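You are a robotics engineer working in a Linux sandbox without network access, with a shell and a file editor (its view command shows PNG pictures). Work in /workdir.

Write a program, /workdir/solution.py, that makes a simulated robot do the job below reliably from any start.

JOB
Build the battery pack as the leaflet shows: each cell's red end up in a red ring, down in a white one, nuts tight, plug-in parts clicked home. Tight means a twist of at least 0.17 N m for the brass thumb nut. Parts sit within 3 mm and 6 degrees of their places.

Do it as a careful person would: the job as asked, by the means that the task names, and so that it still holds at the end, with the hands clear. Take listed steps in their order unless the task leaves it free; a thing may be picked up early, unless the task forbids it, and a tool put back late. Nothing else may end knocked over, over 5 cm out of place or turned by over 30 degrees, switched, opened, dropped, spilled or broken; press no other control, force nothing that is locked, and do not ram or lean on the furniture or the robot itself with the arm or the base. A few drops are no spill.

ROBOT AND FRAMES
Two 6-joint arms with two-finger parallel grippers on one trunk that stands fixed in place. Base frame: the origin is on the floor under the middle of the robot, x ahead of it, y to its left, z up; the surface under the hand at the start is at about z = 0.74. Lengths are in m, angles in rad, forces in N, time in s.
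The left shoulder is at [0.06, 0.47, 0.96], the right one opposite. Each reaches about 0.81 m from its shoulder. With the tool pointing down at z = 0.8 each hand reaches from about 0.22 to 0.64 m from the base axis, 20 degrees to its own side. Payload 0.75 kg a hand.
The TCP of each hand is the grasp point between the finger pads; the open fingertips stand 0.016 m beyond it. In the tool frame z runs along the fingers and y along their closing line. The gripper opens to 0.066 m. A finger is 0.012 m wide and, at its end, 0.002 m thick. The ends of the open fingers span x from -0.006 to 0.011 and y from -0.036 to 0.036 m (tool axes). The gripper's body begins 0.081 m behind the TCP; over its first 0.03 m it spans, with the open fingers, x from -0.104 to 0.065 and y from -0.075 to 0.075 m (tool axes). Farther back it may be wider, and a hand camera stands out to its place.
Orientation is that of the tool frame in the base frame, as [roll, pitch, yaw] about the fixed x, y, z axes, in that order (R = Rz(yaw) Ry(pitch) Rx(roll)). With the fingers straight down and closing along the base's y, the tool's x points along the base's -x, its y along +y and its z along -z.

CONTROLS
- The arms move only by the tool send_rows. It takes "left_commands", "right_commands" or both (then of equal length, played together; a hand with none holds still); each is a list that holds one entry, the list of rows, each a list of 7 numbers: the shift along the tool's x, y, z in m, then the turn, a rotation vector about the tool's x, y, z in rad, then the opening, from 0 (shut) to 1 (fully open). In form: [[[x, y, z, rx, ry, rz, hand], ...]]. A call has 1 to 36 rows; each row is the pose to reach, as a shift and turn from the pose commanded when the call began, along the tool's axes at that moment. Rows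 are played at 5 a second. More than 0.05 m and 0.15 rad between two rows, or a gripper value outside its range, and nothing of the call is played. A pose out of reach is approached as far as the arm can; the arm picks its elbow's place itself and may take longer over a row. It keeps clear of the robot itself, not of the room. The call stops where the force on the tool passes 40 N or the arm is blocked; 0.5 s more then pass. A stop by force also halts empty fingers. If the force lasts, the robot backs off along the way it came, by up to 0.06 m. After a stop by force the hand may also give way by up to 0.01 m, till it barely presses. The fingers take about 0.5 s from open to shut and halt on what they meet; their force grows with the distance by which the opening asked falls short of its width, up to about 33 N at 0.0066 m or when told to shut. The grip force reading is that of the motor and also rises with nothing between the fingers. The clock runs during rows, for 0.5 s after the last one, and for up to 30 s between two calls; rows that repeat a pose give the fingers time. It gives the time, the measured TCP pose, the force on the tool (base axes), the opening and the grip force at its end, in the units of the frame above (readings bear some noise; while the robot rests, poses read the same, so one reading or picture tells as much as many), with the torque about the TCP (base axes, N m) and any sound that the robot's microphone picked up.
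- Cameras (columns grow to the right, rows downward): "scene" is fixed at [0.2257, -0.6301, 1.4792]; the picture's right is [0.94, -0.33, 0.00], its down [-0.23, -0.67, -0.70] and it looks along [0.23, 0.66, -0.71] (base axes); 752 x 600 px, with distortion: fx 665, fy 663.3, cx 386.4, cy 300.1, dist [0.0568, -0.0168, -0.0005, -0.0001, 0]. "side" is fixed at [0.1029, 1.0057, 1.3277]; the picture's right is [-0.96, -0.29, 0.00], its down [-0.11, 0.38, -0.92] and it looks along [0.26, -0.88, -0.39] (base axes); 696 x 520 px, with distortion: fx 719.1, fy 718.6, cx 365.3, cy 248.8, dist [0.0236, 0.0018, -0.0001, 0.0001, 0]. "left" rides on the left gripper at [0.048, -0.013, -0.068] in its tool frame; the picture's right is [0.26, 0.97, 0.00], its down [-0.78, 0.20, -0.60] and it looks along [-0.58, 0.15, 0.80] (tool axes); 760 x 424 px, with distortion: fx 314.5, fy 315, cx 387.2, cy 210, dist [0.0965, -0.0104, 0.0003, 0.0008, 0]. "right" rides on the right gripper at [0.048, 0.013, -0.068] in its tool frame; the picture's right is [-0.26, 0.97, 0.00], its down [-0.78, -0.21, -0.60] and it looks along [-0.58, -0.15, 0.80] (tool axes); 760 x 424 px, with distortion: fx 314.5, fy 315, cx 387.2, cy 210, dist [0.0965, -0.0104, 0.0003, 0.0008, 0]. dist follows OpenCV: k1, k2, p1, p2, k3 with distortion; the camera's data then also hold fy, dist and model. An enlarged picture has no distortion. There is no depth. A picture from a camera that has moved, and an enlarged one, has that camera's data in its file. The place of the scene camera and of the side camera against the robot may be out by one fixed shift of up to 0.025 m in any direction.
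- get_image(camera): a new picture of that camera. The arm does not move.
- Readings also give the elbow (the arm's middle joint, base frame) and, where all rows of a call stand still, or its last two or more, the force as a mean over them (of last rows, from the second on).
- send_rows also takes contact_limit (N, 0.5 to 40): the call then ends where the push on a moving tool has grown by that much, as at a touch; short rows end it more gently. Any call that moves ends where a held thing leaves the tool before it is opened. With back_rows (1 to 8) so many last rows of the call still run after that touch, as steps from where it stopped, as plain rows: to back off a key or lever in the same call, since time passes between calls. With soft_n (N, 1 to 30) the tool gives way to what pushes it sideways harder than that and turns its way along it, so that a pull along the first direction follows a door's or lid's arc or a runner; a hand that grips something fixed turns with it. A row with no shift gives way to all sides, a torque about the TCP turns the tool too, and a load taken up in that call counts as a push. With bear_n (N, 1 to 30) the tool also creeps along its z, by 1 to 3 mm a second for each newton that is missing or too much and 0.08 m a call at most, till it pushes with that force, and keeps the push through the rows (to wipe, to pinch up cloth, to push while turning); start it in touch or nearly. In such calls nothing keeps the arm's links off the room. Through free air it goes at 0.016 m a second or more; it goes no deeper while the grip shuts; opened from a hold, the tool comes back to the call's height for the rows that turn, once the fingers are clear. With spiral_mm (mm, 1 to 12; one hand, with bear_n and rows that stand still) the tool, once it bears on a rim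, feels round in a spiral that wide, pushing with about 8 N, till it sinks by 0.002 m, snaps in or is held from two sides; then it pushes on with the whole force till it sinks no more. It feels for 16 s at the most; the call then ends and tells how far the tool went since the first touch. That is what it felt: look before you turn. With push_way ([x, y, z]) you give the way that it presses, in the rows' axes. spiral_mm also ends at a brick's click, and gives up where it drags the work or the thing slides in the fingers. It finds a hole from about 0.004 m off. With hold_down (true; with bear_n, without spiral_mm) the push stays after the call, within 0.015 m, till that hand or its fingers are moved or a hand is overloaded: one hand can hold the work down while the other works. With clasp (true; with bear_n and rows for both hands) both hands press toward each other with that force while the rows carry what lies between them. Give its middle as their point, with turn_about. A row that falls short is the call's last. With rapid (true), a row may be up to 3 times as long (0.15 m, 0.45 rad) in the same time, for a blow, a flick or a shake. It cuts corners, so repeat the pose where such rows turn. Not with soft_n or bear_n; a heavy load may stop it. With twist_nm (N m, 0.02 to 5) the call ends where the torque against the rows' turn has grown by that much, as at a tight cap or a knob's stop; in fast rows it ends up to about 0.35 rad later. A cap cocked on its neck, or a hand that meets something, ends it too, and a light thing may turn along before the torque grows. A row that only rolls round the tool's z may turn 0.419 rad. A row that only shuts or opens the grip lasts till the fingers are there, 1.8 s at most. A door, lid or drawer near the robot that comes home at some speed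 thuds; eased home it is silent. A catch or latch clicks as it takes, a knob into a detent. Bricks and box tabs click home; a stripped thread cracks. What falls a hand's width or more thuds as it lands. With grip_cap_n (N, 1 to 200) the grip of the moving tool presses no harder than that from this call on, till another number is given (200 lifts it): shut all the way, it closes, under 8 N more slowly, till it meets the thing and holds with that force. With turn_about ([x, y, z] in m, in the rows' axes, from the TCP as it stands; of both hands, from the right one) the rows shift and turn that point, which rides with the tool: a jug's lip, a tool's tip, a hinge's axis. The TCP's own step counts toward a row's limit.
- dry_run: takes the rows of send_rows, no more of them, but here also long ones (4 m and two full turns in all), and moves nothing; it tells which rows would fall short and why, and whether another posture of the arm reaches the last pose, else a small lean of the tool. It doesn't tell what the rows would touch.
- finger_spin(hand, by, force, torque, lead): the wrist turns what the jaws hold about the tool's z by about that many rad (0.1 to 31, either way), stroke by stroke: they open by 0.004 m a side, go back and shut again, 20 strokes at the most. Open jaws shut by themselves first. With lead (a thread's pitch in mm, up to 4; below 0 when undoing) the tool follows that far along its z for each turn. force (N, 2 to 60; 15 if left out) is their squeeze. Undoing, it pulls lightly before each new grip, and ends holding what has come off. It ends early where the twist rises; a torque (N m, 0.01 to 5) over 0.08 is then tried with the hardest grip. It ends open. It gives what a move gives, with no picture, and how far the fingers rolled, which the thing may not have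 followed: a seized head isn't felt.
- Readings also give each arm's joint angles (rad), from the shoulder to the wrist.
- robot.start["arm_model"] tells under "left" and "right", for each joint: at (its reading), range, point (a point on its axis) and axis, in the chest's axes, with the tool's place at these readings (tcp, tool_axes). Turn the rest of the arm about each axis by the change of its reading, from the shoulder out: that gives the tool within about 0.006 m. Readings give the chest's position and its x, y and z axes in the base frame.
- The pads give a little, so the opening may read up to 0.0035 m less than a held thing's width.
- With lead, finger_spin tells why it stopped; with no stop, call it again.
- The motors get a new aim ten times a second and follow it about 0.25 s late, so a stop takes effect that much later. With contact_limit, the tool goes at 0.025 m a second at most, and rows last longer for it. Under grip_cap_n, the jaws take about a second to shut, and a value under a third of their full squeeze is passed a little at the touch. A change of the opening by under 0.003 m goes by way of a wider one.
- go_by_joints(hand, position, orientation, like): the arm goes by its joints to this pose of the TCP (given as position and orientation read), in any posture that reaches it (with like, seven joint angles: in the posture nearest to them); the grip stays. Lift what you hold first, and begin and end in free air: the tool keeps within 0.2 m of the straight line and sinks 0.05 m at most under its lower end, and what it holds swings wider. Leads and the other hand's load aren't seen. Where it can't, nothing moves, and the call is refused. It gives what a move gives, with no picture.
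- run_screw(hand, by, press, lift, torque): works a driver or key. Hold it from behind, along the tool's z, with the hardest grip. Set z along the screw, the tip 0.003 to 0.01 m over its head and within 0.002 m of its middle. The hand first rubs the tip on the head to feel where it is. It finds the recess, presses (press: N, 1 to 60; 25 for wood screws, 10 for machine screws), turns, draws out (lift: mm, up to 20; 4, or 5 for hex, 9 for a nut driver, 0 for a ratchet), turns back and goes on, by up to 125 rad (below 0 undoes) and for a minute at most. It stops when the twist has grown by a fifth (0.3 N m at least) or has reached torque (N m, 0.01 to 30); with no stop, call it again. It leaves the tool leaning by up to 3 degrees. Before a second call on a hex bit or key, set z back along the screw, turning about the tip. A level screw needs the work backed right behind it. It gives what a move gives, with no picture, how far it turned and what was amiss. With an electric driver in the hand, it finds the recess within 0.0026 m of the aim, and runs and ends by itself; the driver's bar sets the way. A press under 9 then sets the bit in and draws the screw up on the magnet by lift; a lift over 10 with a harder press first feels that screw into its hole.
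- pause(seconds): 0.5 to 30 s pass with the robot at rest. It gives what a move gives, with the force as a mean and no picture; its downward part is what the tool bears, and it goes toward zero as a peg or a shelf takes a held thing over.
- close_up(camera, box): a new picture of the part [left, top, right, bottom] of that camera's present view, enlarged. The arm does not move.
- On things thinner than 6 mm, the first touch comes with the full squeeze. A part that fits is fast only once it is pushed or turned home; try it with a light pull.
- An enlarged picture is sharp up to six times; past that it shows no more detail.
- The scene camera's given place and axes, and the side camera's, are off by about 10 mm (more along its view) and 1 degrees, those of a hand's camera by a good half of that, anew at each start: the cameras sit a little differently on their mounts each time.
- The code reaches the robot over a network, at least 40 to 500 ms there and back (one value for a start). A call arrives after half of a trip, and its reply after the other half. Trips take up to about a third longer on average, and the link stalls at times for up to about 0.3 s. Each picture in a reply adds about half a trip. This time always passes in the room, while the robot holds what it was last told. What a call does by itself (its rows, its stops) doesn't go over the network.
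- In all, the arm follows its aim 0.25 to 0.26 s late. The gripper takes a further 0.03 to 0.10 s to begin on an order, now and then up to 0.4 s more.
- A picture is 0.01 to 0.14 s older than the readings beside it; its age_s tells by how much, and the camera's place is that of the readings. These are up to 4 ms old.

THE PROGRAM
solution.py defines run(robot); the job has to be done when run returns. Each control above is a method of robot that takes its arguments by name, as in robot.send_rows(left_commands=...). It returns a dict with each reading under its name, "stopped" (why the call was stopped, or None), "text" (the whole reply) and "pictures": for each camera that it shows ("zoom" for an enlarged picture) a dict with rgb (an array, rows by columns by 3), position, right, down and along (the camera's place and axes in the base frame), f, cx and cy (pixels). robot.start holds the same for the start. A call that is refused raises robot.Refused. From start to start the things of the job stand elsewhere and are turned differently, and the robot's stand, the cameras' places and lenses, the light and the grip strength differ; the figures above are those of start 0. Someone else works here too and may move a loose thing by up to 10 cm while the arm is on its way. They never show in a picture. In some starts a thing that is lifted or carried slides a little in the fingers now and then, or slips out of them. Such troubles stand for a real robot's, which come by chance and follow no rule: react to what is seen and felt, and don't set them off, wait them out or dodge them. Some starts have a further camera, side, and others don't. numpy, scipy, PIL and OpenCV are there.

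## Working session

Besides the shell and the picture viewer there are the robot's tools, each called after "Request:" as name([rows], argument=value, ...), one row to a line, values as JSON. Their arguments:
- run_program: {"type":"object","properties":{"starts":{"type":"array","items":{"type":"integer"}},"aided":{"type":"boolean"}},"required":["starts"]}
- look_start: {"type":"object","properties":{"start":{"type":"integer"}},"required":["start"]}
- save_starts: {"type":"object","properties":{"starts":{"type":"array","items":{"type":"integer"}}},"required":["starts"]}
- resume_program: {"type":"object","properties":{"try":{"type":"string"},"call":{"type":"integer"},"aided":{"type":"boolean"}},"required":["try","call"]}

Start 0 reads:
time: 0.0
left_position: [0.2984, 0.1901, 1.0894]
left_orientation: [3.129, -0.01, 3.14]
left_force: [0.1, -0.2, 0.0]
left_ft_torque: [-0.05, -0.01, 0.01]
left_gripper_width: 0.066
left_grip_force: 0.0
left_joint angles: [0.866, 0.044, 0.0, 1.419, 0.0, 1.695, 0.862]
left_elbow: [0.107, 0.4149, 1.257]
right_position: [0.3466, -0.0633, 1.0286]
right_orientation: [-3.128, -0.01, -3.135]
right_force: [0.3, -0.6, -0.2]
right_ft_torque: [-0.01, 0.0, 0.01]
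right_gripper_width: 0.066
right_grip_force: 0.0
right_joint angles: [0.956, 0.532, 0.0, 0.904, 0.002, 1.723, 0.949]
right_elbow: [0.1769, -0.304, 1.1879]
chest position: [0.0, 0.0001, 0.96]
chest axes: [[1.0, 0.0, 0.0], [0.0, 1.0, 0.0], [0.0, 0.0, 1.0]]
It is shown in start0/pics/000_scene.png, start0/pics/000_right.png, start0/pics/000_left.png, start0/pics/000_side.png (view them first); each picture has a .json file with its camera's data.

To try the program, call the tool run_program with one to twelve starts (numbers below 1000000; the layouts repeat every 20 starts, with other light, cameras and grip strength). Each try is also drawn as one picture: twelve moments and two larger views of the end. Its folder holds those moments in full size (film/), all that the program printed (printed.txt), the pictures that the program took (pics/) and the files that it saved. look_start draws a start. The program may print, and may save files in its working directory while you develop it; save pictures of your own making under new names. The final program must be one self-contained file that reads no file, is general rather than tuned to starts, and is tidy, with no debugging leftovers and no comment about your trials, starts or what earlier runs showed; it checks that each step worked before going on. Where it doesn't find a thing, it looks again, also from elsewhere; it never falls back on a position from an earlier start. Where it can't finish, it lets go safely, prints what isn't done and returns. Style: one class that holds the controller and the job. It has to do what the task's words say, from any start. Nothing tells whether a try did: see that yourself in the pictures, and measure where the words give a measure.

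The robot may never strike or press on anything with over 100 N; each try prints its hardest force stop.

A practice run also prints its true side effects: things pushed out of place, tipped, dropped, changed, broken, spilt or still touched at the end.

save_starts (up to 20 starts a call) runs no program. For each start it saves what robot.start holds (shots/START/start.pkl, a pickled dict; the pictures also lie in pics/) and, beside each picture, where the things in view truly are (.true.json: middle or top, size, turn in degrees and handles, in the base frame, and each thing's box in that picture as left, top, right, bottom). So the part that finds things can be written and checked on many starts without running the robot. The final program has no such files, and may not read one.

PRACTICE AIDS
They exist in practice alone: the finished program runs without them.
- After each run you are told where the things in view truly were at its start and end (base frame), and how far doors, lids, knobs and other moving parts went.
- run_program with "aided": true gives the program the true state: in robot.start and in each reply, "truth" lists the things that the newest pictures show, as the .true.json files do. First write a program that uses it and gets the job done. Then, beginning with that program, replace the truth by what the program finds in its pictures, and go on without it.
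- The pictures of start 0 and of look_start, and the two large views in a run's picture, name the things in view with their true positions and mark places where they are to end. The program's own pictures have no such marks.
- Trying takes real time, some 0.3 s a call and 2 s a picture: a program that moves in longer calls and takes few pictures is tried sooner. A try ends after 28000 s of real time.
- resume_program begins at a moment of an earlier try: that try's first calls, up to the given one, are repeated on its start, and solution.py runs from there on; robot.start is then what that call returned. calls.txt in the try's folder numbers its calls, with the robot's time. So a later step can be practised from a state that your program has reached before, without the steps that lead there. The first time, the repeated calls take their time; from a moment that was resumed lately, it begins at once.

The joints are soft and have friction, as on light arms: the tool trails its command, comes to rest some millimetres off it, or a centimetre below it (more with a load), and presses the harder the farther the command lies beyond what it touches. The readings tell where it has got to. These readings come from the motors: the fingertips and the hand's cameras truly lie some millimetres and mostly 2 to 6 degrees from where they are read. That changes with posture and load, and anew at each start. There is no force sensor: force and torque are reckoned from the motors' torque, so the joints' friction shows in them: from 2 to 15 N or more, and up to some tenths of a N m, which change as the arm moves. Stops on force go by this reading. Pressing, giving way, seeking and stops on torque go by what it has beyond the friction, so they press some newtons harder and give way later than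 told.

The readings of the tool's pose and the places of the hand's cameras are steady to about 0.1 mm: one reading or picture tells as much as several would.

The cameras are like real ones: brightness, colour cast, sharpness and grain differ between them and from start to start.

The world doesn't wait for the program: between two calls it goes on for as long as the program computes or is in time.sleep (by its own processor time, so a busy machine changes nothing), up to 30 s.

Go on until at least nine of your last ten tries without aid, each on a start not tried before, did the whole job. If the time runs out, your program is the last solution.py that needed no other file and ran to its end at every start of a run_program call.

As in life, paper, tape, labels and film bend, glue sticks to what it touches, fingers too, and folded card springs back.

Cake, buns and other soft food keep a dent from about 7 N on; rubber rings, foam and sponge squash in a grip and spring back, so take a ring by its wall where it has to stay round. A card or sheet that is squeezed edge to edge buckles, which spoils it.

```bash
cd /workdir; ls -laR . | head -100; for f in start0/pics/*.json; do echo $f; cat $f; echo; done; nproc; free -g; python3 -c "import numpy, scipy, cv2, PIL, sys; print(sys.version, numpy.__version__, scipy.__version__, cv2.__version__, PIL.__version__)"; pip list 2>/dev/null
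```

```text
.:
total 16
drwxr-xr-x  4 agent agent 4096 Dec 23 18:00 .
drwxr-xr-x 22 root  root  4096 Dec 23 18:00 ..
drwxr-xr-x  2 agent agent 4096 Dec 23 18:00 pics
drwxr-xr-x  3 agent agent 4096 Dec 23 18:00 start0

./pics:
total 8
drwxr-xr-x 2 agent agent 4096 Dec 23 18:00 .
drwxr-xr-x 4 agent agent 4096 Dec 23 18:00 ..

./start0:
total 12
drwxr-xr-x 3 agent agent 4096 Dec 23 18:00 .
drwxr-xr-x 4 agent agent 4096 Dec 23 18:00 ..
drwxr-xr-x 2 agent agent 4096 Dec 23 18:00 pics

./start0/pics:
total 2132
drwxr-xr-x 2 agent agent   4096 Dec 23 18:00 .
drwxr-xr-x 3 agent agent   4096 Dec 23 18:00 ..
-rw-r--r-- 1 agent agent    275 Jan  1  1970 000_left.json
-rw-r--r-- 1 agent agent 498272 Jan  1  1970 000_left.png
-rw-r--r-- 1 agent agent    277 Jan  1  1970 000_right.json
-rw-r--r-- 1 agent agent 399469 Jan  1  1970 000_right.png
-rw-r--r-- 1 agent agent    279 Jan  1  1970 000_scene.json
-rw-r--r-- 1 agent agent 743364 Jan  1  1970 000_scene.png
-rw-r--r-- 1 agent agent    276 Jan  1  1970 000_side.json
-rw-r--r-- 1 agent agent 511712 Jan  1  1970 000_side.png
start0/pics/000_left.json
{"position": [0.2508, 0.1771, 1.1576], "right": [-0.2542, 0.9671, 0.014], "down": [0.7815, 0.1968, 0.5921], "along": [0.5698, 0.1614, -0.8058], "f": 314.5, "cx": 387.2, "cy": 210.0, "fy": 315.0, "dist": [0.0965, -0.0104, 0.0003, 0.0008, 0], "model": "radial", "age_s": 0.043}
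start0/pics/000_right.json
{"position": [0.2995, -0.0507, 1.0956], "right": [0.2492, 0.9684, -0.016], "down": [0.7828, -0.1916, 0.592], "along": [0.5701, -0.1601, -0.8057], "f": 314.5, "cx": 387.2, "cy": 210.0, "fy": 315.0, "dist": [0.0965, -0.0104, 0.0003, 0.0008, 0], "model": "radial", "age_s": 0.041}
start0/pics/000_scene.json
{"position": [0.2257, -0.6301, 1.4792], "right": [0.9448, -0.3277, 0.0], "down": [-0.2335, -0.6732, -0.7016], "along": [0.2299, 0.6628, -0.7126], "f": 665.0, "cx": 386.4, "cy": 300.1, "fy": 663.3, "dist": [0.0568, -0.0168, -0.0005, -0.0001, 0], "model": "radial", "age_s": 0.111}
start0/pics/000_side.json
{"position": [0.1029, 1.0057, 1.3277], "right": [-0.9579, -0.2872, 0.0], "down": [-0.113, 0.3769, -0.9193], "along": [0.2641, -0.8806, -0.3935], "f": 719.1, "cx": 365.3, "cy": 248.8, "fy": 718.6, "dist": [0.0236, 0.0018, -0.0001, 0.0001, 0], "model": "radial", "age_s": 0.057}
2
               total        used        free      shared  buff/cache   available
Mem:               3           0           3           0           0           3
Swap:              0           0           0
3.13.15 (main, Aug  5 2026, 12:25:43) [GCC 15.3.0] 2.3.5 1.16.1 4.12.0 12.3.0
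```

View /workdir/start0/pics/000_scene.png

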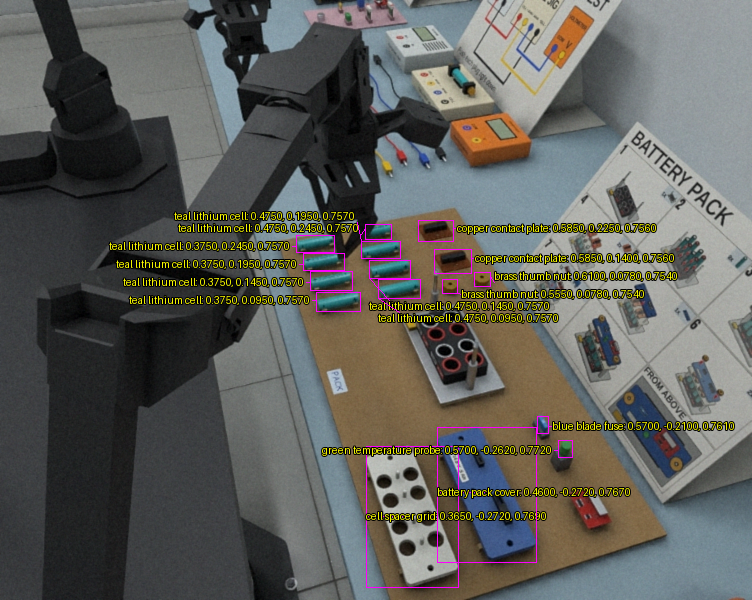

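View /workdir/start0/pics/000_right.png

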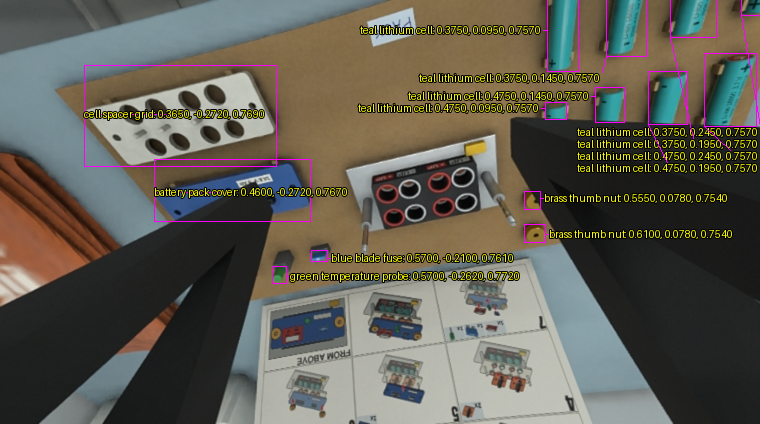

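View /workdir/start0/pics/000_left.png

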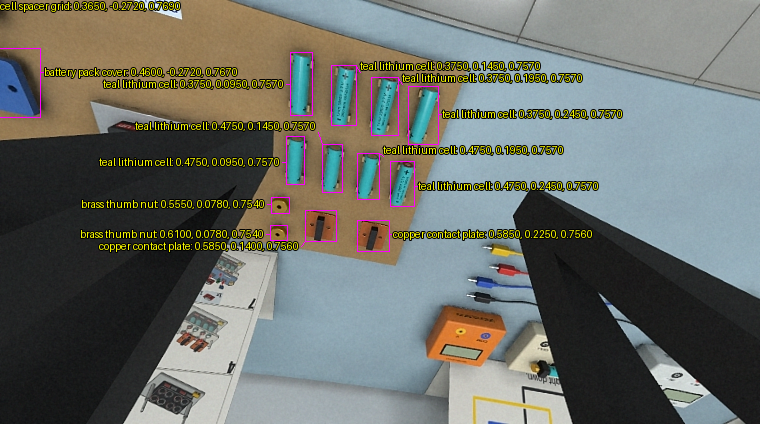

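View /workdir/start0/pics/000_side.png

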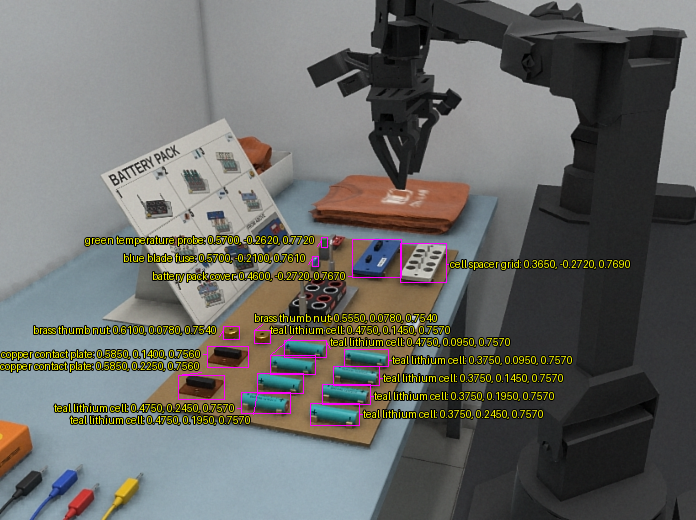

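Request:
save_starts(starts=[0,1,2,3,4,5,6,7,8,9,10,11,12,13,14,15,16,17,18,19])

```text
shots/0: start.pkl, pics/000_scene.true.json, pics/000_right.true.json, pics/000_left.true.json, pics/000_side.true.json
shots/1: start.pkl, pics/000_scene.true.json, pics/000_right.true.json, pics/000_left.true.json, pics/000_side.true.json
shots/2: start.pkl, pics/000_scene.true.json, pics/000_right.true.json, pics/000_left.true.json, pics/000_side.true.json
shots/3: start.pkl, pics/000_scene.true.json, pics/000_right.true.json, pics/000_left.true.json, pics/000_side.true.json
shots/4: start.pkl, pics/000_scene.true.json, pics/000_right.true.json, pics/000_left.true.json, pics/000_side.true.json
shots/5: start.pkl, pics/000_scene.true.json, pics/000_right.true.json, pics/000_left.true.json, pics/000_side.true.json
shots/6: start.pkl, pics/000_scene.true.json, pics/000_right.true.json, pics/000_left.true.json, pics/000_side.true.json
shots/7: start.pkl, pics/000_scene.true.json, pics/000_right.true.json, pics/000_left.true.json, pics/000_side.true.json
shots/8: start.pkl, pics/000_scene.true.json, pics/000_right.true.json, pics/000_left.true.json, pics/000_side.true.json
shots/9: start.pkl, pics/000_scene.true.json, pics/000_right.true.json, pics/000_left.true.json, pics/000_side.true.json
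shots/10: start.pkl, pics/000_scene.true.json, pics/000_right.true.json, pics/000_left.true.json, pics/000_side.true.json
shots/11: start.pkl, pics/000_scene.true.json, pics/000_right.true.json, pics/000_left.true.json, pics/000_side.true.json
shots/12: start.pkl, pics/000_scene.true.json, pics/000_right.true.json, pics/000_left.true.json, pics/000_side.true.json
shots/13: start.pkl, pics/000_scene.true.json, pics/000_right.true.json, pics/000_left.true.json, pics/000_side.true.json
shots/14: start.pkl, pics/000_scene.true.json, pics/000_right.true.json, pics/000_left.true.json, pics/000_side.true.json
shots/15: start.pkl, pics/000_scene.true.json, pics/000_right.true.json, pics/000_left.true.json, pics/000_side.true.json
shots/16: start.pkl, pics/000_scene.true.json, pics/000_right.true.json, pics/000_left.true.json, pics/000_side.true.json
shots/17: start.pkl, pics/000_scene.true.json, pics/000_right.true.json, pics/000_left.true.json, pics/000_side.true.json
shots/18: start.pkl, pics/000_scene.true.json, pics/000_right.true.json, pics/000_left.true.json, pics/000_side.true.json
shots/19: start.pkl, pics/000_scene.true.json, pics/000_right.true.json, pics/000_left.true.json, pics/000_side.true.json
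```

```bash
cd /workdir; mkdir -p v tools; python3 -c "
import pickle, numpy as np, cv2, json,glob
ims=[]
for i in range(20):
    s=pickle.load(open(f'shots/{i}/start.pkl','rb'))
    p=s['pictures']
    print(i,list(p), s['left_position'], s['right_position'], s['chest position'], s['arm_model']['left']['point'][1], p['scene']['position'], p['scene']['rgb'].shape, p['left']['rgb'].shape, p['left']['f'], p['right']['f'])
    im=cv2.resize(p['scene']['rgb'][:,:,::-1],(500,400),interpolation=cv2.INTER_AREA)
    cv2.putText(im,str(i),(5,25),0,0.9,(0,255,255),2)
    ims.append(im)
cv2.imwrite('v/all_a.png',np.vstack([np.hstack(ims[r*4:r*4+4]) for r in range(3)]))
cv2.imwrite('v/all_b.png',np.vstack([np.hstack(ims[r*4:r*4+4]) for r in range(3,5)]))
for i in range(20):
    th={}
    for f in glob.glob(f'shots/{i}/pics/*.true.json'):
        for t in json.load(open(f))['things']:
            th[(t['name'],tuple(t['centre']))]=t
    print('---',i)
    if i<4:
      for k in sorted(th):
        t=th[k]; print('  ',t['name'],t['centre'],t['size'],t['yaw'],t['tilt'],t['foot_top_z'],{a:b for a,b in t.items() if a not in ('name','centre','size','yaw','tilt','foot_top_z','box')})
    else:
      import collections
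      print(dict(collections.Counter(k[0] for k in th)))
"
```

```text
0 ['scene', 'right', 'left', 'side'] [0.2984, 0.1901, 1.0894] [0.3466, -0.0633, 1.0286] [0.0, 0.0001, 0.96] [0.06, 0.47, 0.0] [ 0.2257 -0.6301  1.4792] (600, 752, 3) (424, 760, 3) 314.5 314.5
1 ['scene', 'right', 'left', 'side'] [0.4057, 0.2089, 0.9999] [0.3473, -0.0607, 0.9667] [-0.0002, -0.0, 0.9598] [0.06, 0.47, 0.0] [ 0.8955 -0.5169  1.399 ] (600, 752, 3) (424, 760, 3) 314.5 314.5
2 ['scene', 'right', 'left', 'side'] [0.3607, 0.2102, 1.0347] [0.3463, -0.0641, 1.0057] [0.0, -0.0, 0.9602] [0.06, 0.47, 0.0] [0.0591 0.6728 1.7709] (600, 752, 3) (424, 760, 3) 314.5 314.5
3 ['scene', 'right', 'left', 'side'] [0.3379, 0.2468, 1.0927] [0.3438, -0.0781, 1.029] [0.0001, 0.0002, 0.9602] [0.06, 0.47, 0.0] [ 0.1743 -0.6051  1.5108] (600, 752, 3) (424, 760, 3) 314.5 314.5
4 ['scene', 'right', 'left', 'side'] [0.3437, 0.2376, 1.0416] [0.2726, -0.0944, 1.0715] [-0.0, -0.0001, 0.9599] [0.06, 0.47, 0.0] [ 0.2969 -0.5195  1.602 ] (600, 752, 3) (424, 760, 3) 314.5 314.5
5 ['scene', 'right', 'left', 'side'] [0.3702, 0.1923, 0.9938] [0.3982, -0.121, 0.967] [0.0002, -0.0001, 0.96] [0.06, 0.47, 0.0] [0.9008 0.4853 1.3218] (600, 752, 3) (424, 760, 3) 314.5 314.5
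6 ['scene', 'right', 'left', 'side'] [0.3388, 0.2444, 1.0349] [0.2735, -0.0912, 1.0575] [0.0001, -0.0, 0.96] [0.06, 0.47, 0.0] [ 0.2555 -0.5299  1.5912] (600, 752, 3) (424, 760, 3) 314.5 314.5
7 ['scene', 'right', 'left', 'side'] [0.3466, 0.2321, 1.035] [0.2774, -0.0787, 1.079] [0.0001, 0.0001, 0.9599] [0.06, 0.47, 0.0] [ 0.2245 -0.6152  1.4968] (600, 752, 3) (424, 760, 3) 314.5 314.5
8 ['scene', 'right', 'left', 'side'] [0.3159, 0.1589, 1.0407] [0.3369, -0.1025, 1.0157] [-0.0001, -0.0001, 0.9601] [0.06, 0.47, 0.0] [0.2824 0.9229 1.6367] (600, 752, 3) (424, 760, 3) 314.5 314.5
9 ['scene', 'right', 'left', 'side'] [0.3702, 0.192, 1.0331] [0.3346, -0.1112, 1.0418] [0.0, -0.0001, 0.9599] [0.06, 0.47, 0.0] [0.918  0.1869 1.5321] (600, 752, 3) (424, 760, 3) 314.5 314.5
10 ['scene', 'right', 'left', 'side'] [0.3529, 0.2236, 1.0657] [0.3341, -0.1119, 0.9901] [0.0, -0.0, 0.96] [0.06, 0.47, 0.0] [ 0.8692 -0.4288  1.4928] (600, 752, 3) (424, 760, 3) 314.5 314.5
11 ['scene', 'right', 'left', 'side'] [0.3655, 0.2015, 0.9898] [0.2784, -0.074, 1.0691] [-0.0, 0.0001, 0.9602] [0.06, 0.47, 0.0] [ 0.8943 -0.1619  1.585 ] (600, 752, 3) (424, 760, 3) 314.5 314.5
12 ['scene', 'right', 'left', 'side'] [0.4542, 0.3131, 1.0186] [0.3307, -0.1214, 1.0273] [-0.0002, 0.0001, 0.96] [0.06, 0.47, 0.0] [ 0.9338 -0.0149  1.5737] (600, 752, 3) (424, 760, 3) 314.5 314.5
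13 ['scene', 'right', 'left', 'side'] [0.4405, 0.306, 1.0072] [0.3417, -0.0867, 1.0211] [0.0002, -0.0001, 0.9601] [0.06, 0.47, 0.0] [-0.0256  0.3723  1.4887] (600, 752, 3) (424, 760, 3) 314.5 314.5
14 ['scene', 'right', 'left', 'side'] [0.3673, 0.2792, 1.0531] [0.3957, -0.1288, 0.967] [0.0001, -0.0, 0.96] [0.06, 0.47, 0.0] [ 0.9543 -0.2952  1.5423] (600, 752, 3) (424, 760, 3) 314.5 314.5
15 ['scene', 'right', 'left', 'side'] [0.393, 0.2974, 1.0183] [0.3432, -0.0774, 0.9668] [0.0001, 0.0001, 0.96] [0.06, 0.47, 0.0] [0.8935 0.1593 1.6083] (600, 752, 3) (424, 760, 3) 314.5 314.5
16 ['scene', 'right', 'left', 'side'] [0.3072, 0.1757, 1.0781] [0.2775, -0.0773, 1.0545] [0.0, 0.0002, 0.96] [0.06, 0.47, 0.0] [ 0.2179 -0.514   1.5758] (600, 752, 3) (424, 760, 3) 314.5 314.5
17 ['scene', 'right', 'left', 'side'] [0.3646, 0.203, 0.9891] [0.3419, -0.0854, 1.0205] [0.0, -0.0, 0.96] [0.06, 0.47, 0.0] [0.3564 0.9775 1.5978] (600, 752, 3) (424, 760, 3) 314.5 314.5
18 ['scene', 'right', 'left', 'side'] [0.3413, 0.2405, 1.0367] [0.3409, -0.0877, 0.9665] [0.0, 0.0001, 0.9601] [0.06, 0.47, 0.0] [ 0.888  -0.5321  1.3916] (600, 752, 3) (424, 760, 3) 314.5 314.5
19 ['scene', 'right', 'left', 'side'] [0.3029, 0.1823, 1.0947] [0.3423, -0.0803, 0.9666] [0.0, -0.0002, 0.9601] [0.06, 0.47, 0.0] [ 0.7822 -0.525   1.4743] (600, 752, 3) (424, 760, 3) 314.5 314.5
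--- 0
   battery pack cover [0.46, -0.272, 0.767] [0.164, 0.059, 0.017] -90.0 0 [0.758, 0.775] {}
   blue blade fuse [0.57, -0.21, 0.761] [0.019, 0.005, 0.019] -90.0 0 [0.752, 0.771] {}
   brass thumb nut [0.555, 0.078, 0.754] [0.024, 0.024, 0.013] 90.0 0 [0.748, 0.761] {}
   brass thumb nut [0.61, 0.078, 0.754] [0.024, 0.024, 0.013] 90.0 0 [0.748, 0.761] {}
   cell spacer grid [0.365, -0.272, 0.769] [0.164, 0.059, 0.022] -90.0 0 [0.758, 0.78] {}
   copper contact plate [0.585, 0.14, 0.756] [0.044, 0.052, 0.015] -90.0 0 [0.748, 0.763] {}
   copper contact plate [0.585, 0.225, 0.756] [0.044, 0.052, 0.015] -90.0 0 [0.748, 0.763] {}
   green temperature probe [0.57, -0.262, 0.772] [0.013, 0.013, 0.044] -90.0 0 [0.75, 0.794] {}
   teal lithium cell [0.375, 0.095, 0.757] [0.018, 0.018, 0.065] 90.0 90 [0.748, 0.766] {}
   teal lithium cell [0.375, 0.145, 0.757] [0.018, 0.018, 0.065] 90.0 90 [0.748, 0.766] {}
   teal lithium cell [0.375, 0.195, 0.757] [0.018, 0.018, 0.065] 90.0 90 [0.748, 0.766] {}
   teal lithium cell [0.375, 0.245, 0.757] [0.018, 0.018, 0.065] 90.0 90 [0.748, 0.766] {}
   teal lithium cell [0.475, 0.095, 0.757] [0.018, 0.018, 0.065] 90.0 90 [0.748, 0.766] {}
   teal lithium cell [0.475, 0.145, 0.757] [0.018, 0.018, 0.065] 90.0 90 [0.748, 0.766] {}
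   teal lithium cell [0.475, 0.195, 0.757] [0.018, 0.018, 0.065] 90.0 90 [0.748, 0.766] {}
   teal lithium cell [0.475, 0.245, 0.757] [0.018, 0.018, 0.065] 90.0 90 [0.748, 0.766] {}
--- 1
   battery pack cover [0.46, -0.272, 0.767] [0.164, 0.059, 0.017] -90.0 0 [0.758, 0.775] {}
   blue blade fuse [0.57, -0.21, 0.761] [0.019, 0.005, 0.019] -90.0 0 [0.752, 0.771] {}
   brass thumb nut [0.555, 0.078, 0.754] [0.024, 0.024, 0.013] 90.0 0 [0.748, 0.761] {}
   brass thumb nut [0.61, 0.078, 0.754] [0.024, 0.024, 0.013] 90.0 0 [0.748, 0.761] {}
   cell spacer grid [0.365, -0.272, 0.769] [0.164, 0.059, 0.022] -90.0 0 [0.758, 0.78] {}
   copper contact plate [0.585, 0.14, 0.756] [0.044, 0.052, 0.015] -90.0 0 [0.748, 0.763] {}
   copper contact plate [0.585, 0.225, 0.756] [0.044, 0.052, 0.015] -90.0 0 [0.748, 0.763] {}
   green temperature probe [0.57, -0.262, 0.772] [0.013, 0.013, 0.044] -90.0 0 [0.75, 0.794] {}
   teal lithium cell [0.375, 0.095, 0.757] [0.018, 0.018, 0.065] 90.0 90 [0.748, 0.766] {}
   teal lithium cell [0.375, 0.145, 0.757] [0.018, 0.018, 0.065] 90.0 90 [0.748, 0.766] {}
   teal lithium cell [0.375, 0.195, 0.757] [0.018, 0.018, 0.065] 90.0 90 [0.748, 0.766] {}
   teal lithium cell [0.375, 0.245, 0.757] [0.018, 0.018, 0.065] 90.0 90 [0.748, 0.766] {}
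   teal lithium cell [0.475, 0.095, 0.757] [0.018, 0.018, 0.065] 90.0 90 [0.748, 0.766] {}
   teal lithium cell [0.475, 0.145, 0.757] [0.018, 0.018, 0.065] 90.0 90 [0.748, 0.766] {}
   teal lithium cell [0.475, 0.195, 0.757] [0.018, 0.018, 0.065] 90.0 90 [0.748, 0.766] {}
   teal lithium cell [0.475, 0.245, 0.757] [0.018, 0.018, 0.065] 90.0 90 [0.748, 0.766] {}
--- 2
   battery pack cover [0.46, -0.272, 0.767] [0.164, 0.059, 0.017] -90.0 0 [0.758, 0.775] {}
   blue blade fuse [0.57, -0.21, 0.761] [0.019, 0.005, 0.019] -90.0 0 [0.752, 0.771] {}
   brass thumb nut [0.555, 0.078, 0.754] [0.024, 0.024, 0.013] 90.0 0 [0.748, 0.761] {}
   brass thumb nut [0.61, 0.078, 0.754] [0.024, 0.024, 0.013] 90.0 0 [0.748, 0.761] {}
   cell spacer grid [0.365, -0.272, 0.769] [0.164, 0.059, 0.022] -90.0 0 [0.758, 0.78] {}
   copper contact plate [0.585, 0.14, 0.756] [0.044, 0.052, 0.015] -90.0 0 [0.748, 0.763] {}
   copper contact plate [0.585, 0.225, 0.756] [0.044, 0.052, 0.015] -90.0 0 [0.748, 0.763] {}
   green temperature probe [0.57, -0.262, 0.772] [0.013, 0.013, 0.044] -90.0 0 [0.75, 0.794] {}
   teal lithium cell [0.375, 0.095, 0.757] [0.018, 0.018, 0.065] 90.0 90 [0.748, 0.766] {}
   teal lithium cell [0.375, 0.145, 0.757] [0.018, 0.018, 0.065] 90.0 90 [0.748, 0.766] {}
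   teal lithium cell [0.375, 0.195, 0.757] [0.018, 0.018, 0.065] 90.0 90 [0.748, 0.766] {}
   teal lithium cell [0.375, 0.245, 0.757] [0.018, 0.018, 0.065] 90.0 90 [0.748, 0.766] {}
   teal lithium cell [0.475, 0.095, 0.757] [0.018, 0.018, 0.065] 90.0 90 [0.748, 0.766] {}
   teal lithium cell [0.475, 0.145, 0.757] [0.018, 0.018, 0.065] 90.0 90 [0.748, 0.766] {}
   teal lithium cell [0.475, 0.195, 0.757] [0.018, 0.018, 0.065] 90.0 90 [0.748, 0.766] {}
   teal lithium cell [0.475, 0.245, 0.757] [0.018, 0.018, 0.065] 90.0 90 [0.748, 0.766] {}
--- 3
   battery pack cover [0.46, -0.272, 0.767] [0.164, 0.059, 0.017] -90.0 0 [0.758, 0.775] {}
   blue blade fuse [0.57, -0.21, 0.761] [0.019, 0.005, 0.019] -90.0 0 [0.752, 0.771] {}
   brass thumb nut [0.555, 0.078, 0.754] [0.024, 0.024, 0.013] 90.0 0 [0.748, 0.761] {}
   brass thumb nut [0.61, 0.078, 0.754] [0.024, 0.024, 0.013] 90.0 0 [0.748, 0.761] {}
   cell spacer grid [0.365, -0.272, 0.769] [0.164, 0.059, 0.022] -90.0 0 [0.758, 0.78] {}
   copper contact plate [0.585, 0.14, 0.756] [0.044, 0.052, 0.015] -90.0 0 [0.748, 0.763] {}
   copper contact plate [0.585, 0.225, 0.756] [0.044, 0.052, 0.015] -90.0 0 [0.748, 0.763] {}
   green temperature probe [0.57, -0.262, 0.772] [0.013, 0.013, 0.044] -90.0 0 [0.75, 0.794] {}
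   teal lithium cell [0.375, 0.095, 0.757] [0.018, 0.018, 0.065] 90.0 90 [0.748, 0.766] {}
   teal lithium cell [0.375, 0.145, 0.757] [0.018, 0.018, 0.065] 90.0 90 [0.748, 0.766] {}
   teal lithium cell [0.375, 0.195, 0.757] [0.018, 0.018, 0.065] 90.0 90 [0.748, 0.766] {}
   teal lithium cell [0.375, 0.245, 0.757] [0.018, 0.018, 0.065] 90.0 90 [0.748, 0.766] {}
   teal lithium cell [0.475, 0.095, 0.757] [0.018, 0.018, 0.065] 90.0 90 [0.748, 0.766] {}
   teal lithium cell [0.475, 0.145, 0.757] [0.018, 0.018, 0.065] 90.0 90 [0.748, 0.766] {}
   teal lithium cell [0.475, 0.195, 0.757] [0.018, 0.018, 0.065] 90.0 90 [0.748, 0.766] {}
   teal lithium cell [0.475, 0.245, 0.757] [0.018, 0.018, 0.065] 90.0 90 [0.748, 0.766] {}
--- 4
{'teal lithium cell': 8, 'cell spacer grid': 1, 'copper contact plate': 2, 'battery pack cover': 1, 'brass thumb nut': 2, 'green temperature probe': 1, 'blue blade fuse': 1}
--- 5
{'teal lithium cell': 8, 'cell spacer grid': 1, 'copper contact plate': 2, 'battery pack cover': 1, 'brass thumb nut': 2, 'green temperature probe': 1, 'blue blade fuse': 1}
--- 6
{'teal lithium cell': 8, 'cell spacer grid': 1, 'copper contact plate': 2, 'battery pack cover': 1, 'brass thumb nut': 2, 'green temperature probe': 1, 'blue blade fuse': 1}
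--- 7
{'teal lithium cell': 8, 'cell spacer grid': 1, 'copper contact plate': 2, 'battery pack cover': 1, 'brass thumb nut': 2, 'green temperature probe': 1, 'blue blade fuse': 1}
--- 8
{'teal lithium cell': 8, 'cell spacer grid': 1, 'copper contact plate': 2, 'battery pack cover': 1, 'brass thumb nut': 2, 'green temperature probe': 1, 'blue blade fuse': 1}
--- 9
{'teal lithium cell': 8, 'cell spacer grid': 1, 'copper contact plate': 2, 'battery pack cover': 1, 'brass thumb nut': 2, 'green temperature probe': 1, 'blue blade fuse': 1}
--- 10
{'teal lithium cell': 8, 'cell spacer grid': 1, 'copper contact plate': 2, 'battery pack cover': 1, 'brass thumb nut': 2, 'green temperature probe': 1, 'blue blade fuse': 1}
--- 11
{'teal lithium cell': 8, 'cell spacer grid': 1, 'copper contact plate': 2, 'battery pack cover': 1, 'brass thumb nut': 2, 'green temperature probe': 1, 'blue blade fuse': 1}
--- 12
{'teal lithium cell': 8, 'cell spacer grid': 1, 'copper contact plate': 2, 'battery pack cover': 1, 'brass thumb nut': 2, 'green temperature probe': 1, 'blue blade fuse': 1}
--- 13
{'teal lithium cell': 8, 'cell spacer grid': 1, 'copper contact plate': 2, 'battery pack cover': 1, 'brass thumb nut': 2, 'green temperature probe': 1, 'blue blade fuse': 1}
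--- 14
{'teal lithium cell': 8, 'cell spacer grid': 1, 'copper contact plate': 2, 'battery pack cover': 1, 'brass thumb nut': 2, 'green temperature probe': 1, 'blue blade fuse': 1}
--- 15
{'teal lithium cell': 8, 'cell spacer grid': 1, 'copper contact plate': 2, 'battery pack cover': 1, 'brass thumb nut': 2, 'green temperature probe': 1, 'blue blade fuse': 1}
--- 16
{'teal lithium cell': 8, 'cell spacer grid': 1, 'copper contact plate': 2, 'battery pack cover': 1, 'brass thumb nut': 2, 'green temperature probe': 1, 'blue blade fuse': 1}
--- 17
{'teal lithium cell': 8, 'cell spacer grid': 1, 'copper contact plate': 2, 'battery pack cover': 1, 'brass thumb nut': 2, 'green temperature probe': 1, 'blue blade fuse': 1}
--- 18
{'teal lithium cell': 8, 'cell spacer grid': 1, 'copper contact plate': 2, 'battery pack cover': 1, 'brass thumb nut': 2, 'green temperature probe': 1, 'blue blade fuse': 1}
--- 19
{'teal lithium cell': 8, 'cell spacer grid': 1, 'copper contact plate': 2, 'battery pack cover': 1, 'brass thumb nut': 2, 'green temperature probe': 1, 'blue blade fuse': 1}
```

View /workdir/v/all_a.png

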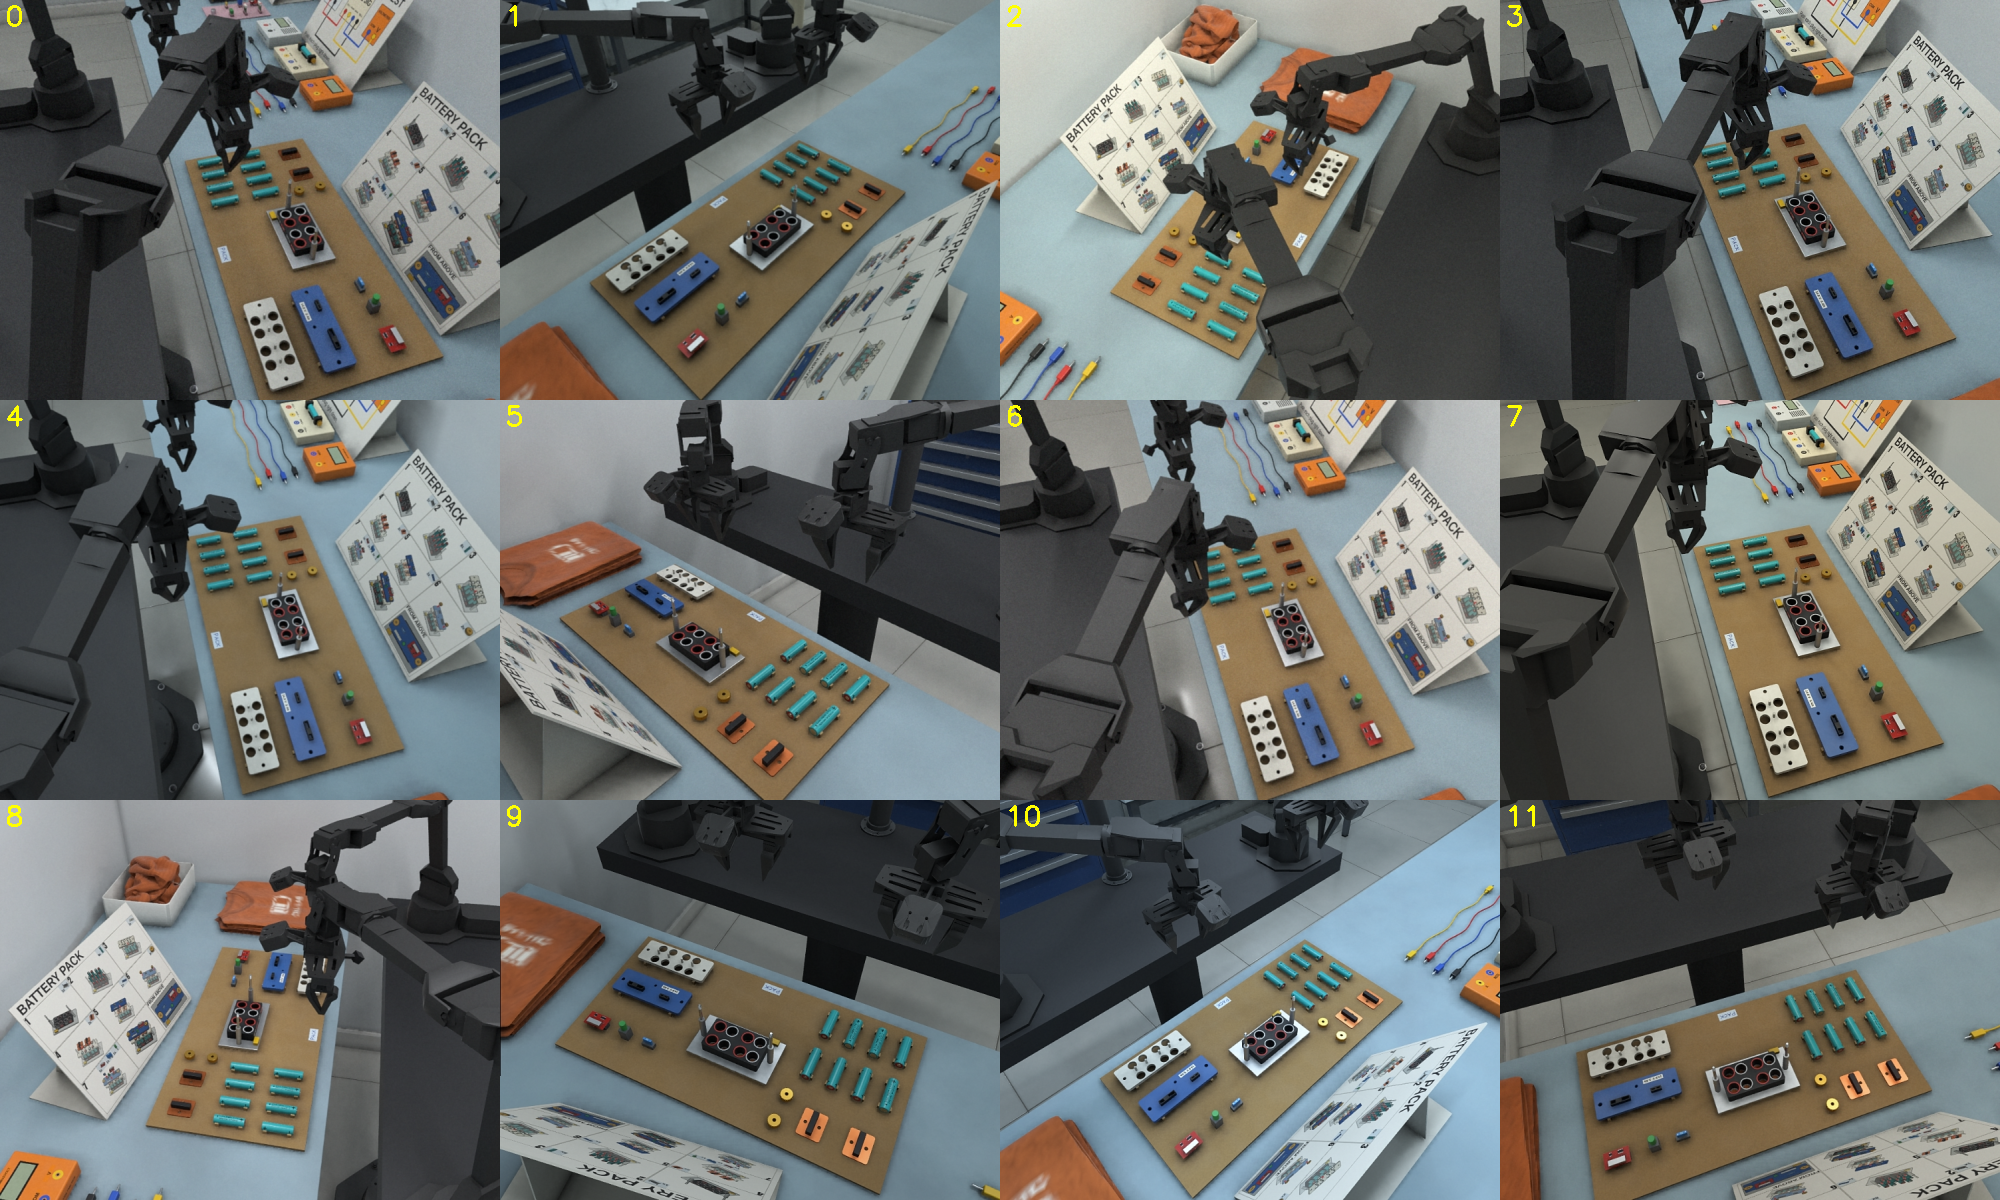

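View /workdir/v/all_b.png

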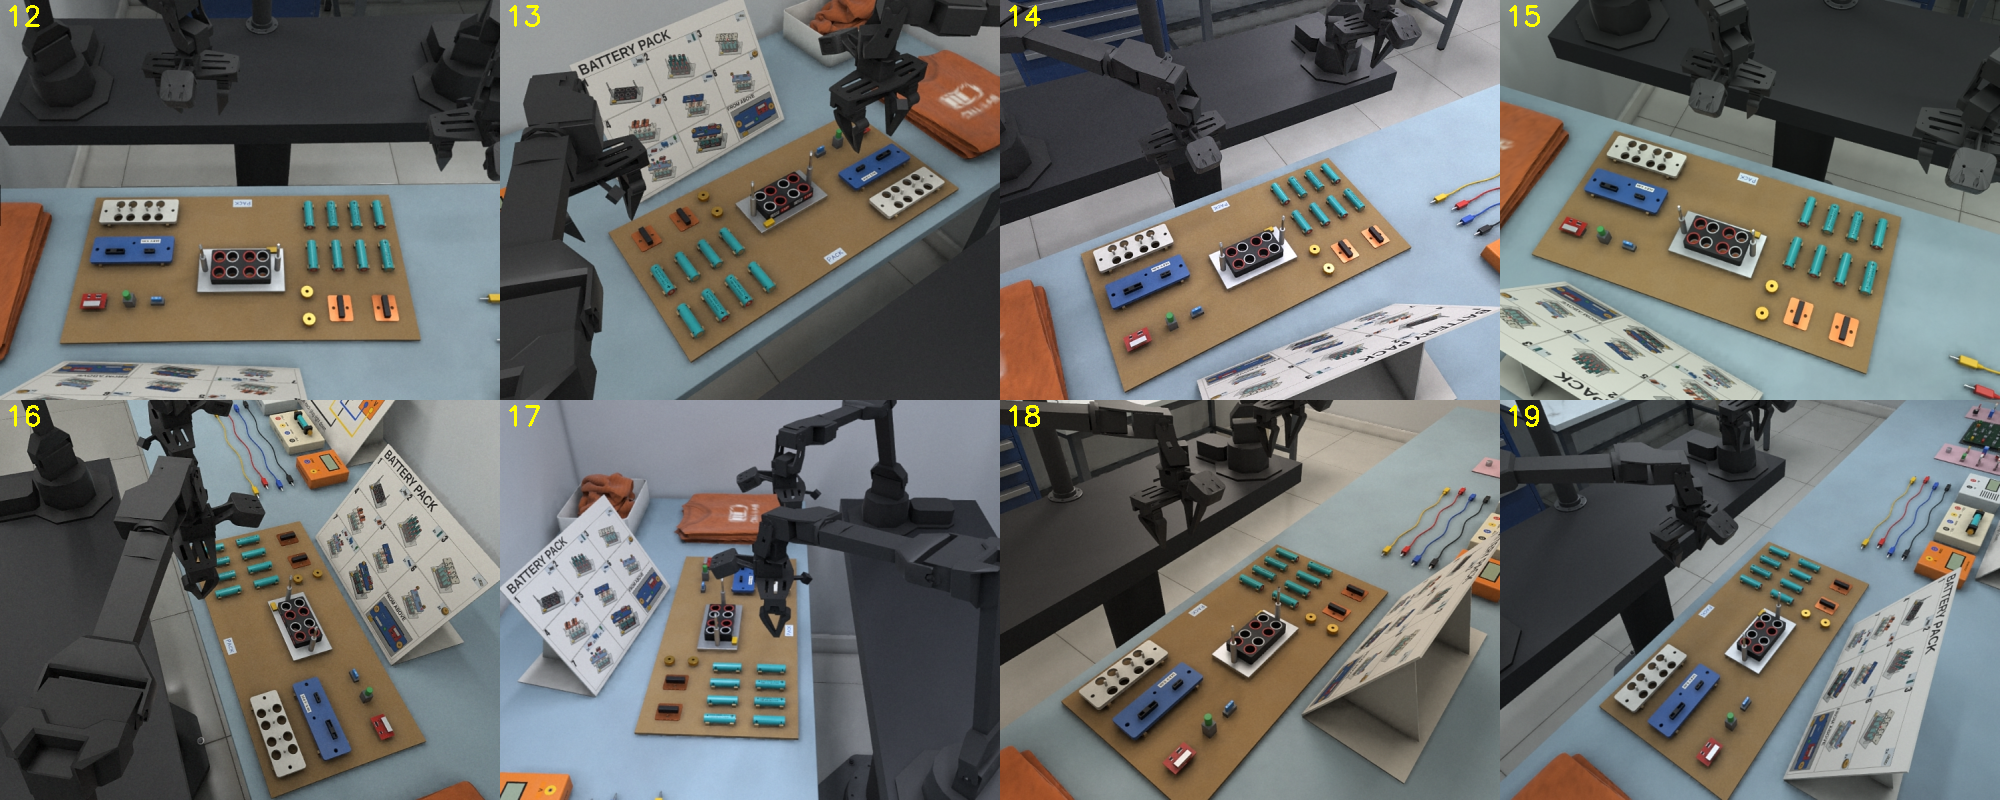

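```bash
cd /workdir; python3 -c "
import json,glob,collections
al=collections.defaultdict(list)
for i in range(20):
    th={}
    for f in glob.glob(f'shots/{i}/pics/*.true.json'):
        for t in json.load(open(f))['things']:
            th[(t['name'],tuple(t['centre']),t['yaw'],t['tilt'])]=t
    for k in th: al[k].append(i)
for k in sorted(al): print(k,al[k])
"
cat > solution.py <<'EOF'
import numpy as np, cv2, pickle
def run(robot):
    s=robot.start
    print([k for k in s])
    print(s.get('truth'))
    print([m for m in dir(robot) if not m.startswith('_')])
    def cu(cam,box,name):
        r=robot.close_up(camera=cam,box=box)
        p=r['pictures']['zoom']
        print(name,{k:(v.shape if k=='rgb' else v) for k,v in p.items()})
        print(r['text'])
    cu('scene',[20,0,420,300],'leaf')
    cu('scene',[100,100,260,220],'leaf')
    cu('scene',[210,50,370,170],'leaf')
    cu('scene',[290,10,450,130],'leaf')
    cu('scene',[150,160,310,280],'leaf')
    cu('scene',[250,110,410,230],'leaf')
    cu('scene',[320,80,480,200],'leaf')
    cu('scene',[340,210,500,330],'holder')
EOF
```

```text
('battery pack cover', (0.46, -0.272, 0.767), -90.0, 0) [0, 1, 2, 3, 4, 5, 6, 7, 8, 9, 10, 11, 12, 13, 14, 15, 16, 17, 18, 19]
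('blue blade fuse', (0.57, -0.21, 0.761), -90.0, 0) [0, 1, 2, 3, 4, 5, 6, 7, 8, 9, 10, 11, 12, 13, 14, 15, 16, 17, 18, 19]
('brass thumb nut', (0.555, 0.078, 0.754), 90.0, 0) [0, 1, 2, 3, 4, 5, 6, 7, 8, 9, 10, 11, 12, 13, 14, 15, 16, 17, 18, 19]
('brass thumb nut', (0.61, 0.078, 0.754), 90.0, 0) [0, 1, 2, 3, 4, 5, 6, 7, 8, 9, 10, 11, 12, 13, 14, 15, 16, 17, 18, 19]
('cell spacer grid', (0.365, -0.272, 0.769), -90.0, 0) [0, 1, 2, 3, 4, 5, 6, 7, 8, 9, 10, 11, 12, 13, 14, 15, 16, 17, 18, 19]
('copper contact plate', (0.585, 0.14, 0.756), -90.0, 0) [0, 1, 2, 3, 4, 5, 6, 7, 8, 9, 10, 11, 12, 13, 14, 15, 16, 17, 18, 19]
('copper contact plate', (0.585, 0.225, 0.756), -90.0, 0) [0, 1, 2, 3, 4, 5, 6, 7, 8, 9, 10, 11, 12, 13, 14, 15, 16, 17, 18, 19]
('green temperature probe', (0.57, -0.262, 0.772), -90.0, 0) [0, 1, 2, 3, 4, 5, 6, 7, 8, 9, 10, 11, 12, 13, 14, 15, 16, 17, 18, 19]
('teal lithium cell', (0.375, 0.095, 0.757), 90.0, 90) [0, 1, 2, 3, 4, 5, 6, 7, 8, 9, 10, 11, 12, 13, 14, 15, 16, 17, 18, 19]
('teal lithium cell', (0.375, 0.145, 0.757), 90.0, 90) [0, 1, 2, 3, 4, 5, 6, 7, 8, 9, 10, 11, 12, 13, 14, 15, 16, 17, 18, 19]
('teal lithium cell', (0.375, 0.195, 0.757), 90.0, 90) [0, 1, 2, 3, 4, 5, 6, 7, 8, 9, 10, 11, 12, 13, 14, 15, 16, 17, 18, 19]
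('teal lithium cell', (0.375, 0.245, 0.757), 90.0, 90) [0, 1, 2, 3, 4, 5, 6, 7, 8, 9, 10, 11, 12, 13, 14, 15, 16, 17, 18, 19]
('teal lithium cell', (0.475, 0.095, 0.757), 90.0, 90) [0, 1, 2, 3, 4, 5, 6, 7, 8, 9, 10, 11, 12, 13, 14, 15, 16, 17, 18, 19]
('teal lithium cell', (0.475, 0.145, 0.757), 90.0, 90) [0, 1, 2, 3, 4, 5, 6, 7, 8, 9, 10, 11, 12, 13, 14, 15, 16, 17, 18, 19]
('teal lithium cell', (0.475, 0.195, 0.757), 90.0, 90) [0, 1, 2, 3, 4, 5, 6, 7, 8, 9, 10, 11, 12, 13, 14, 15, 16, 17, 18, 19]
('teal lithium cell', (0.475, 0.245, 0.757), 90.0, 90) [0, 1, 2, 3, 4, 5, 6, 7, 8, 9, 10, 11, 12, 13, 14, 15, 16, 17, 18, 19]
```

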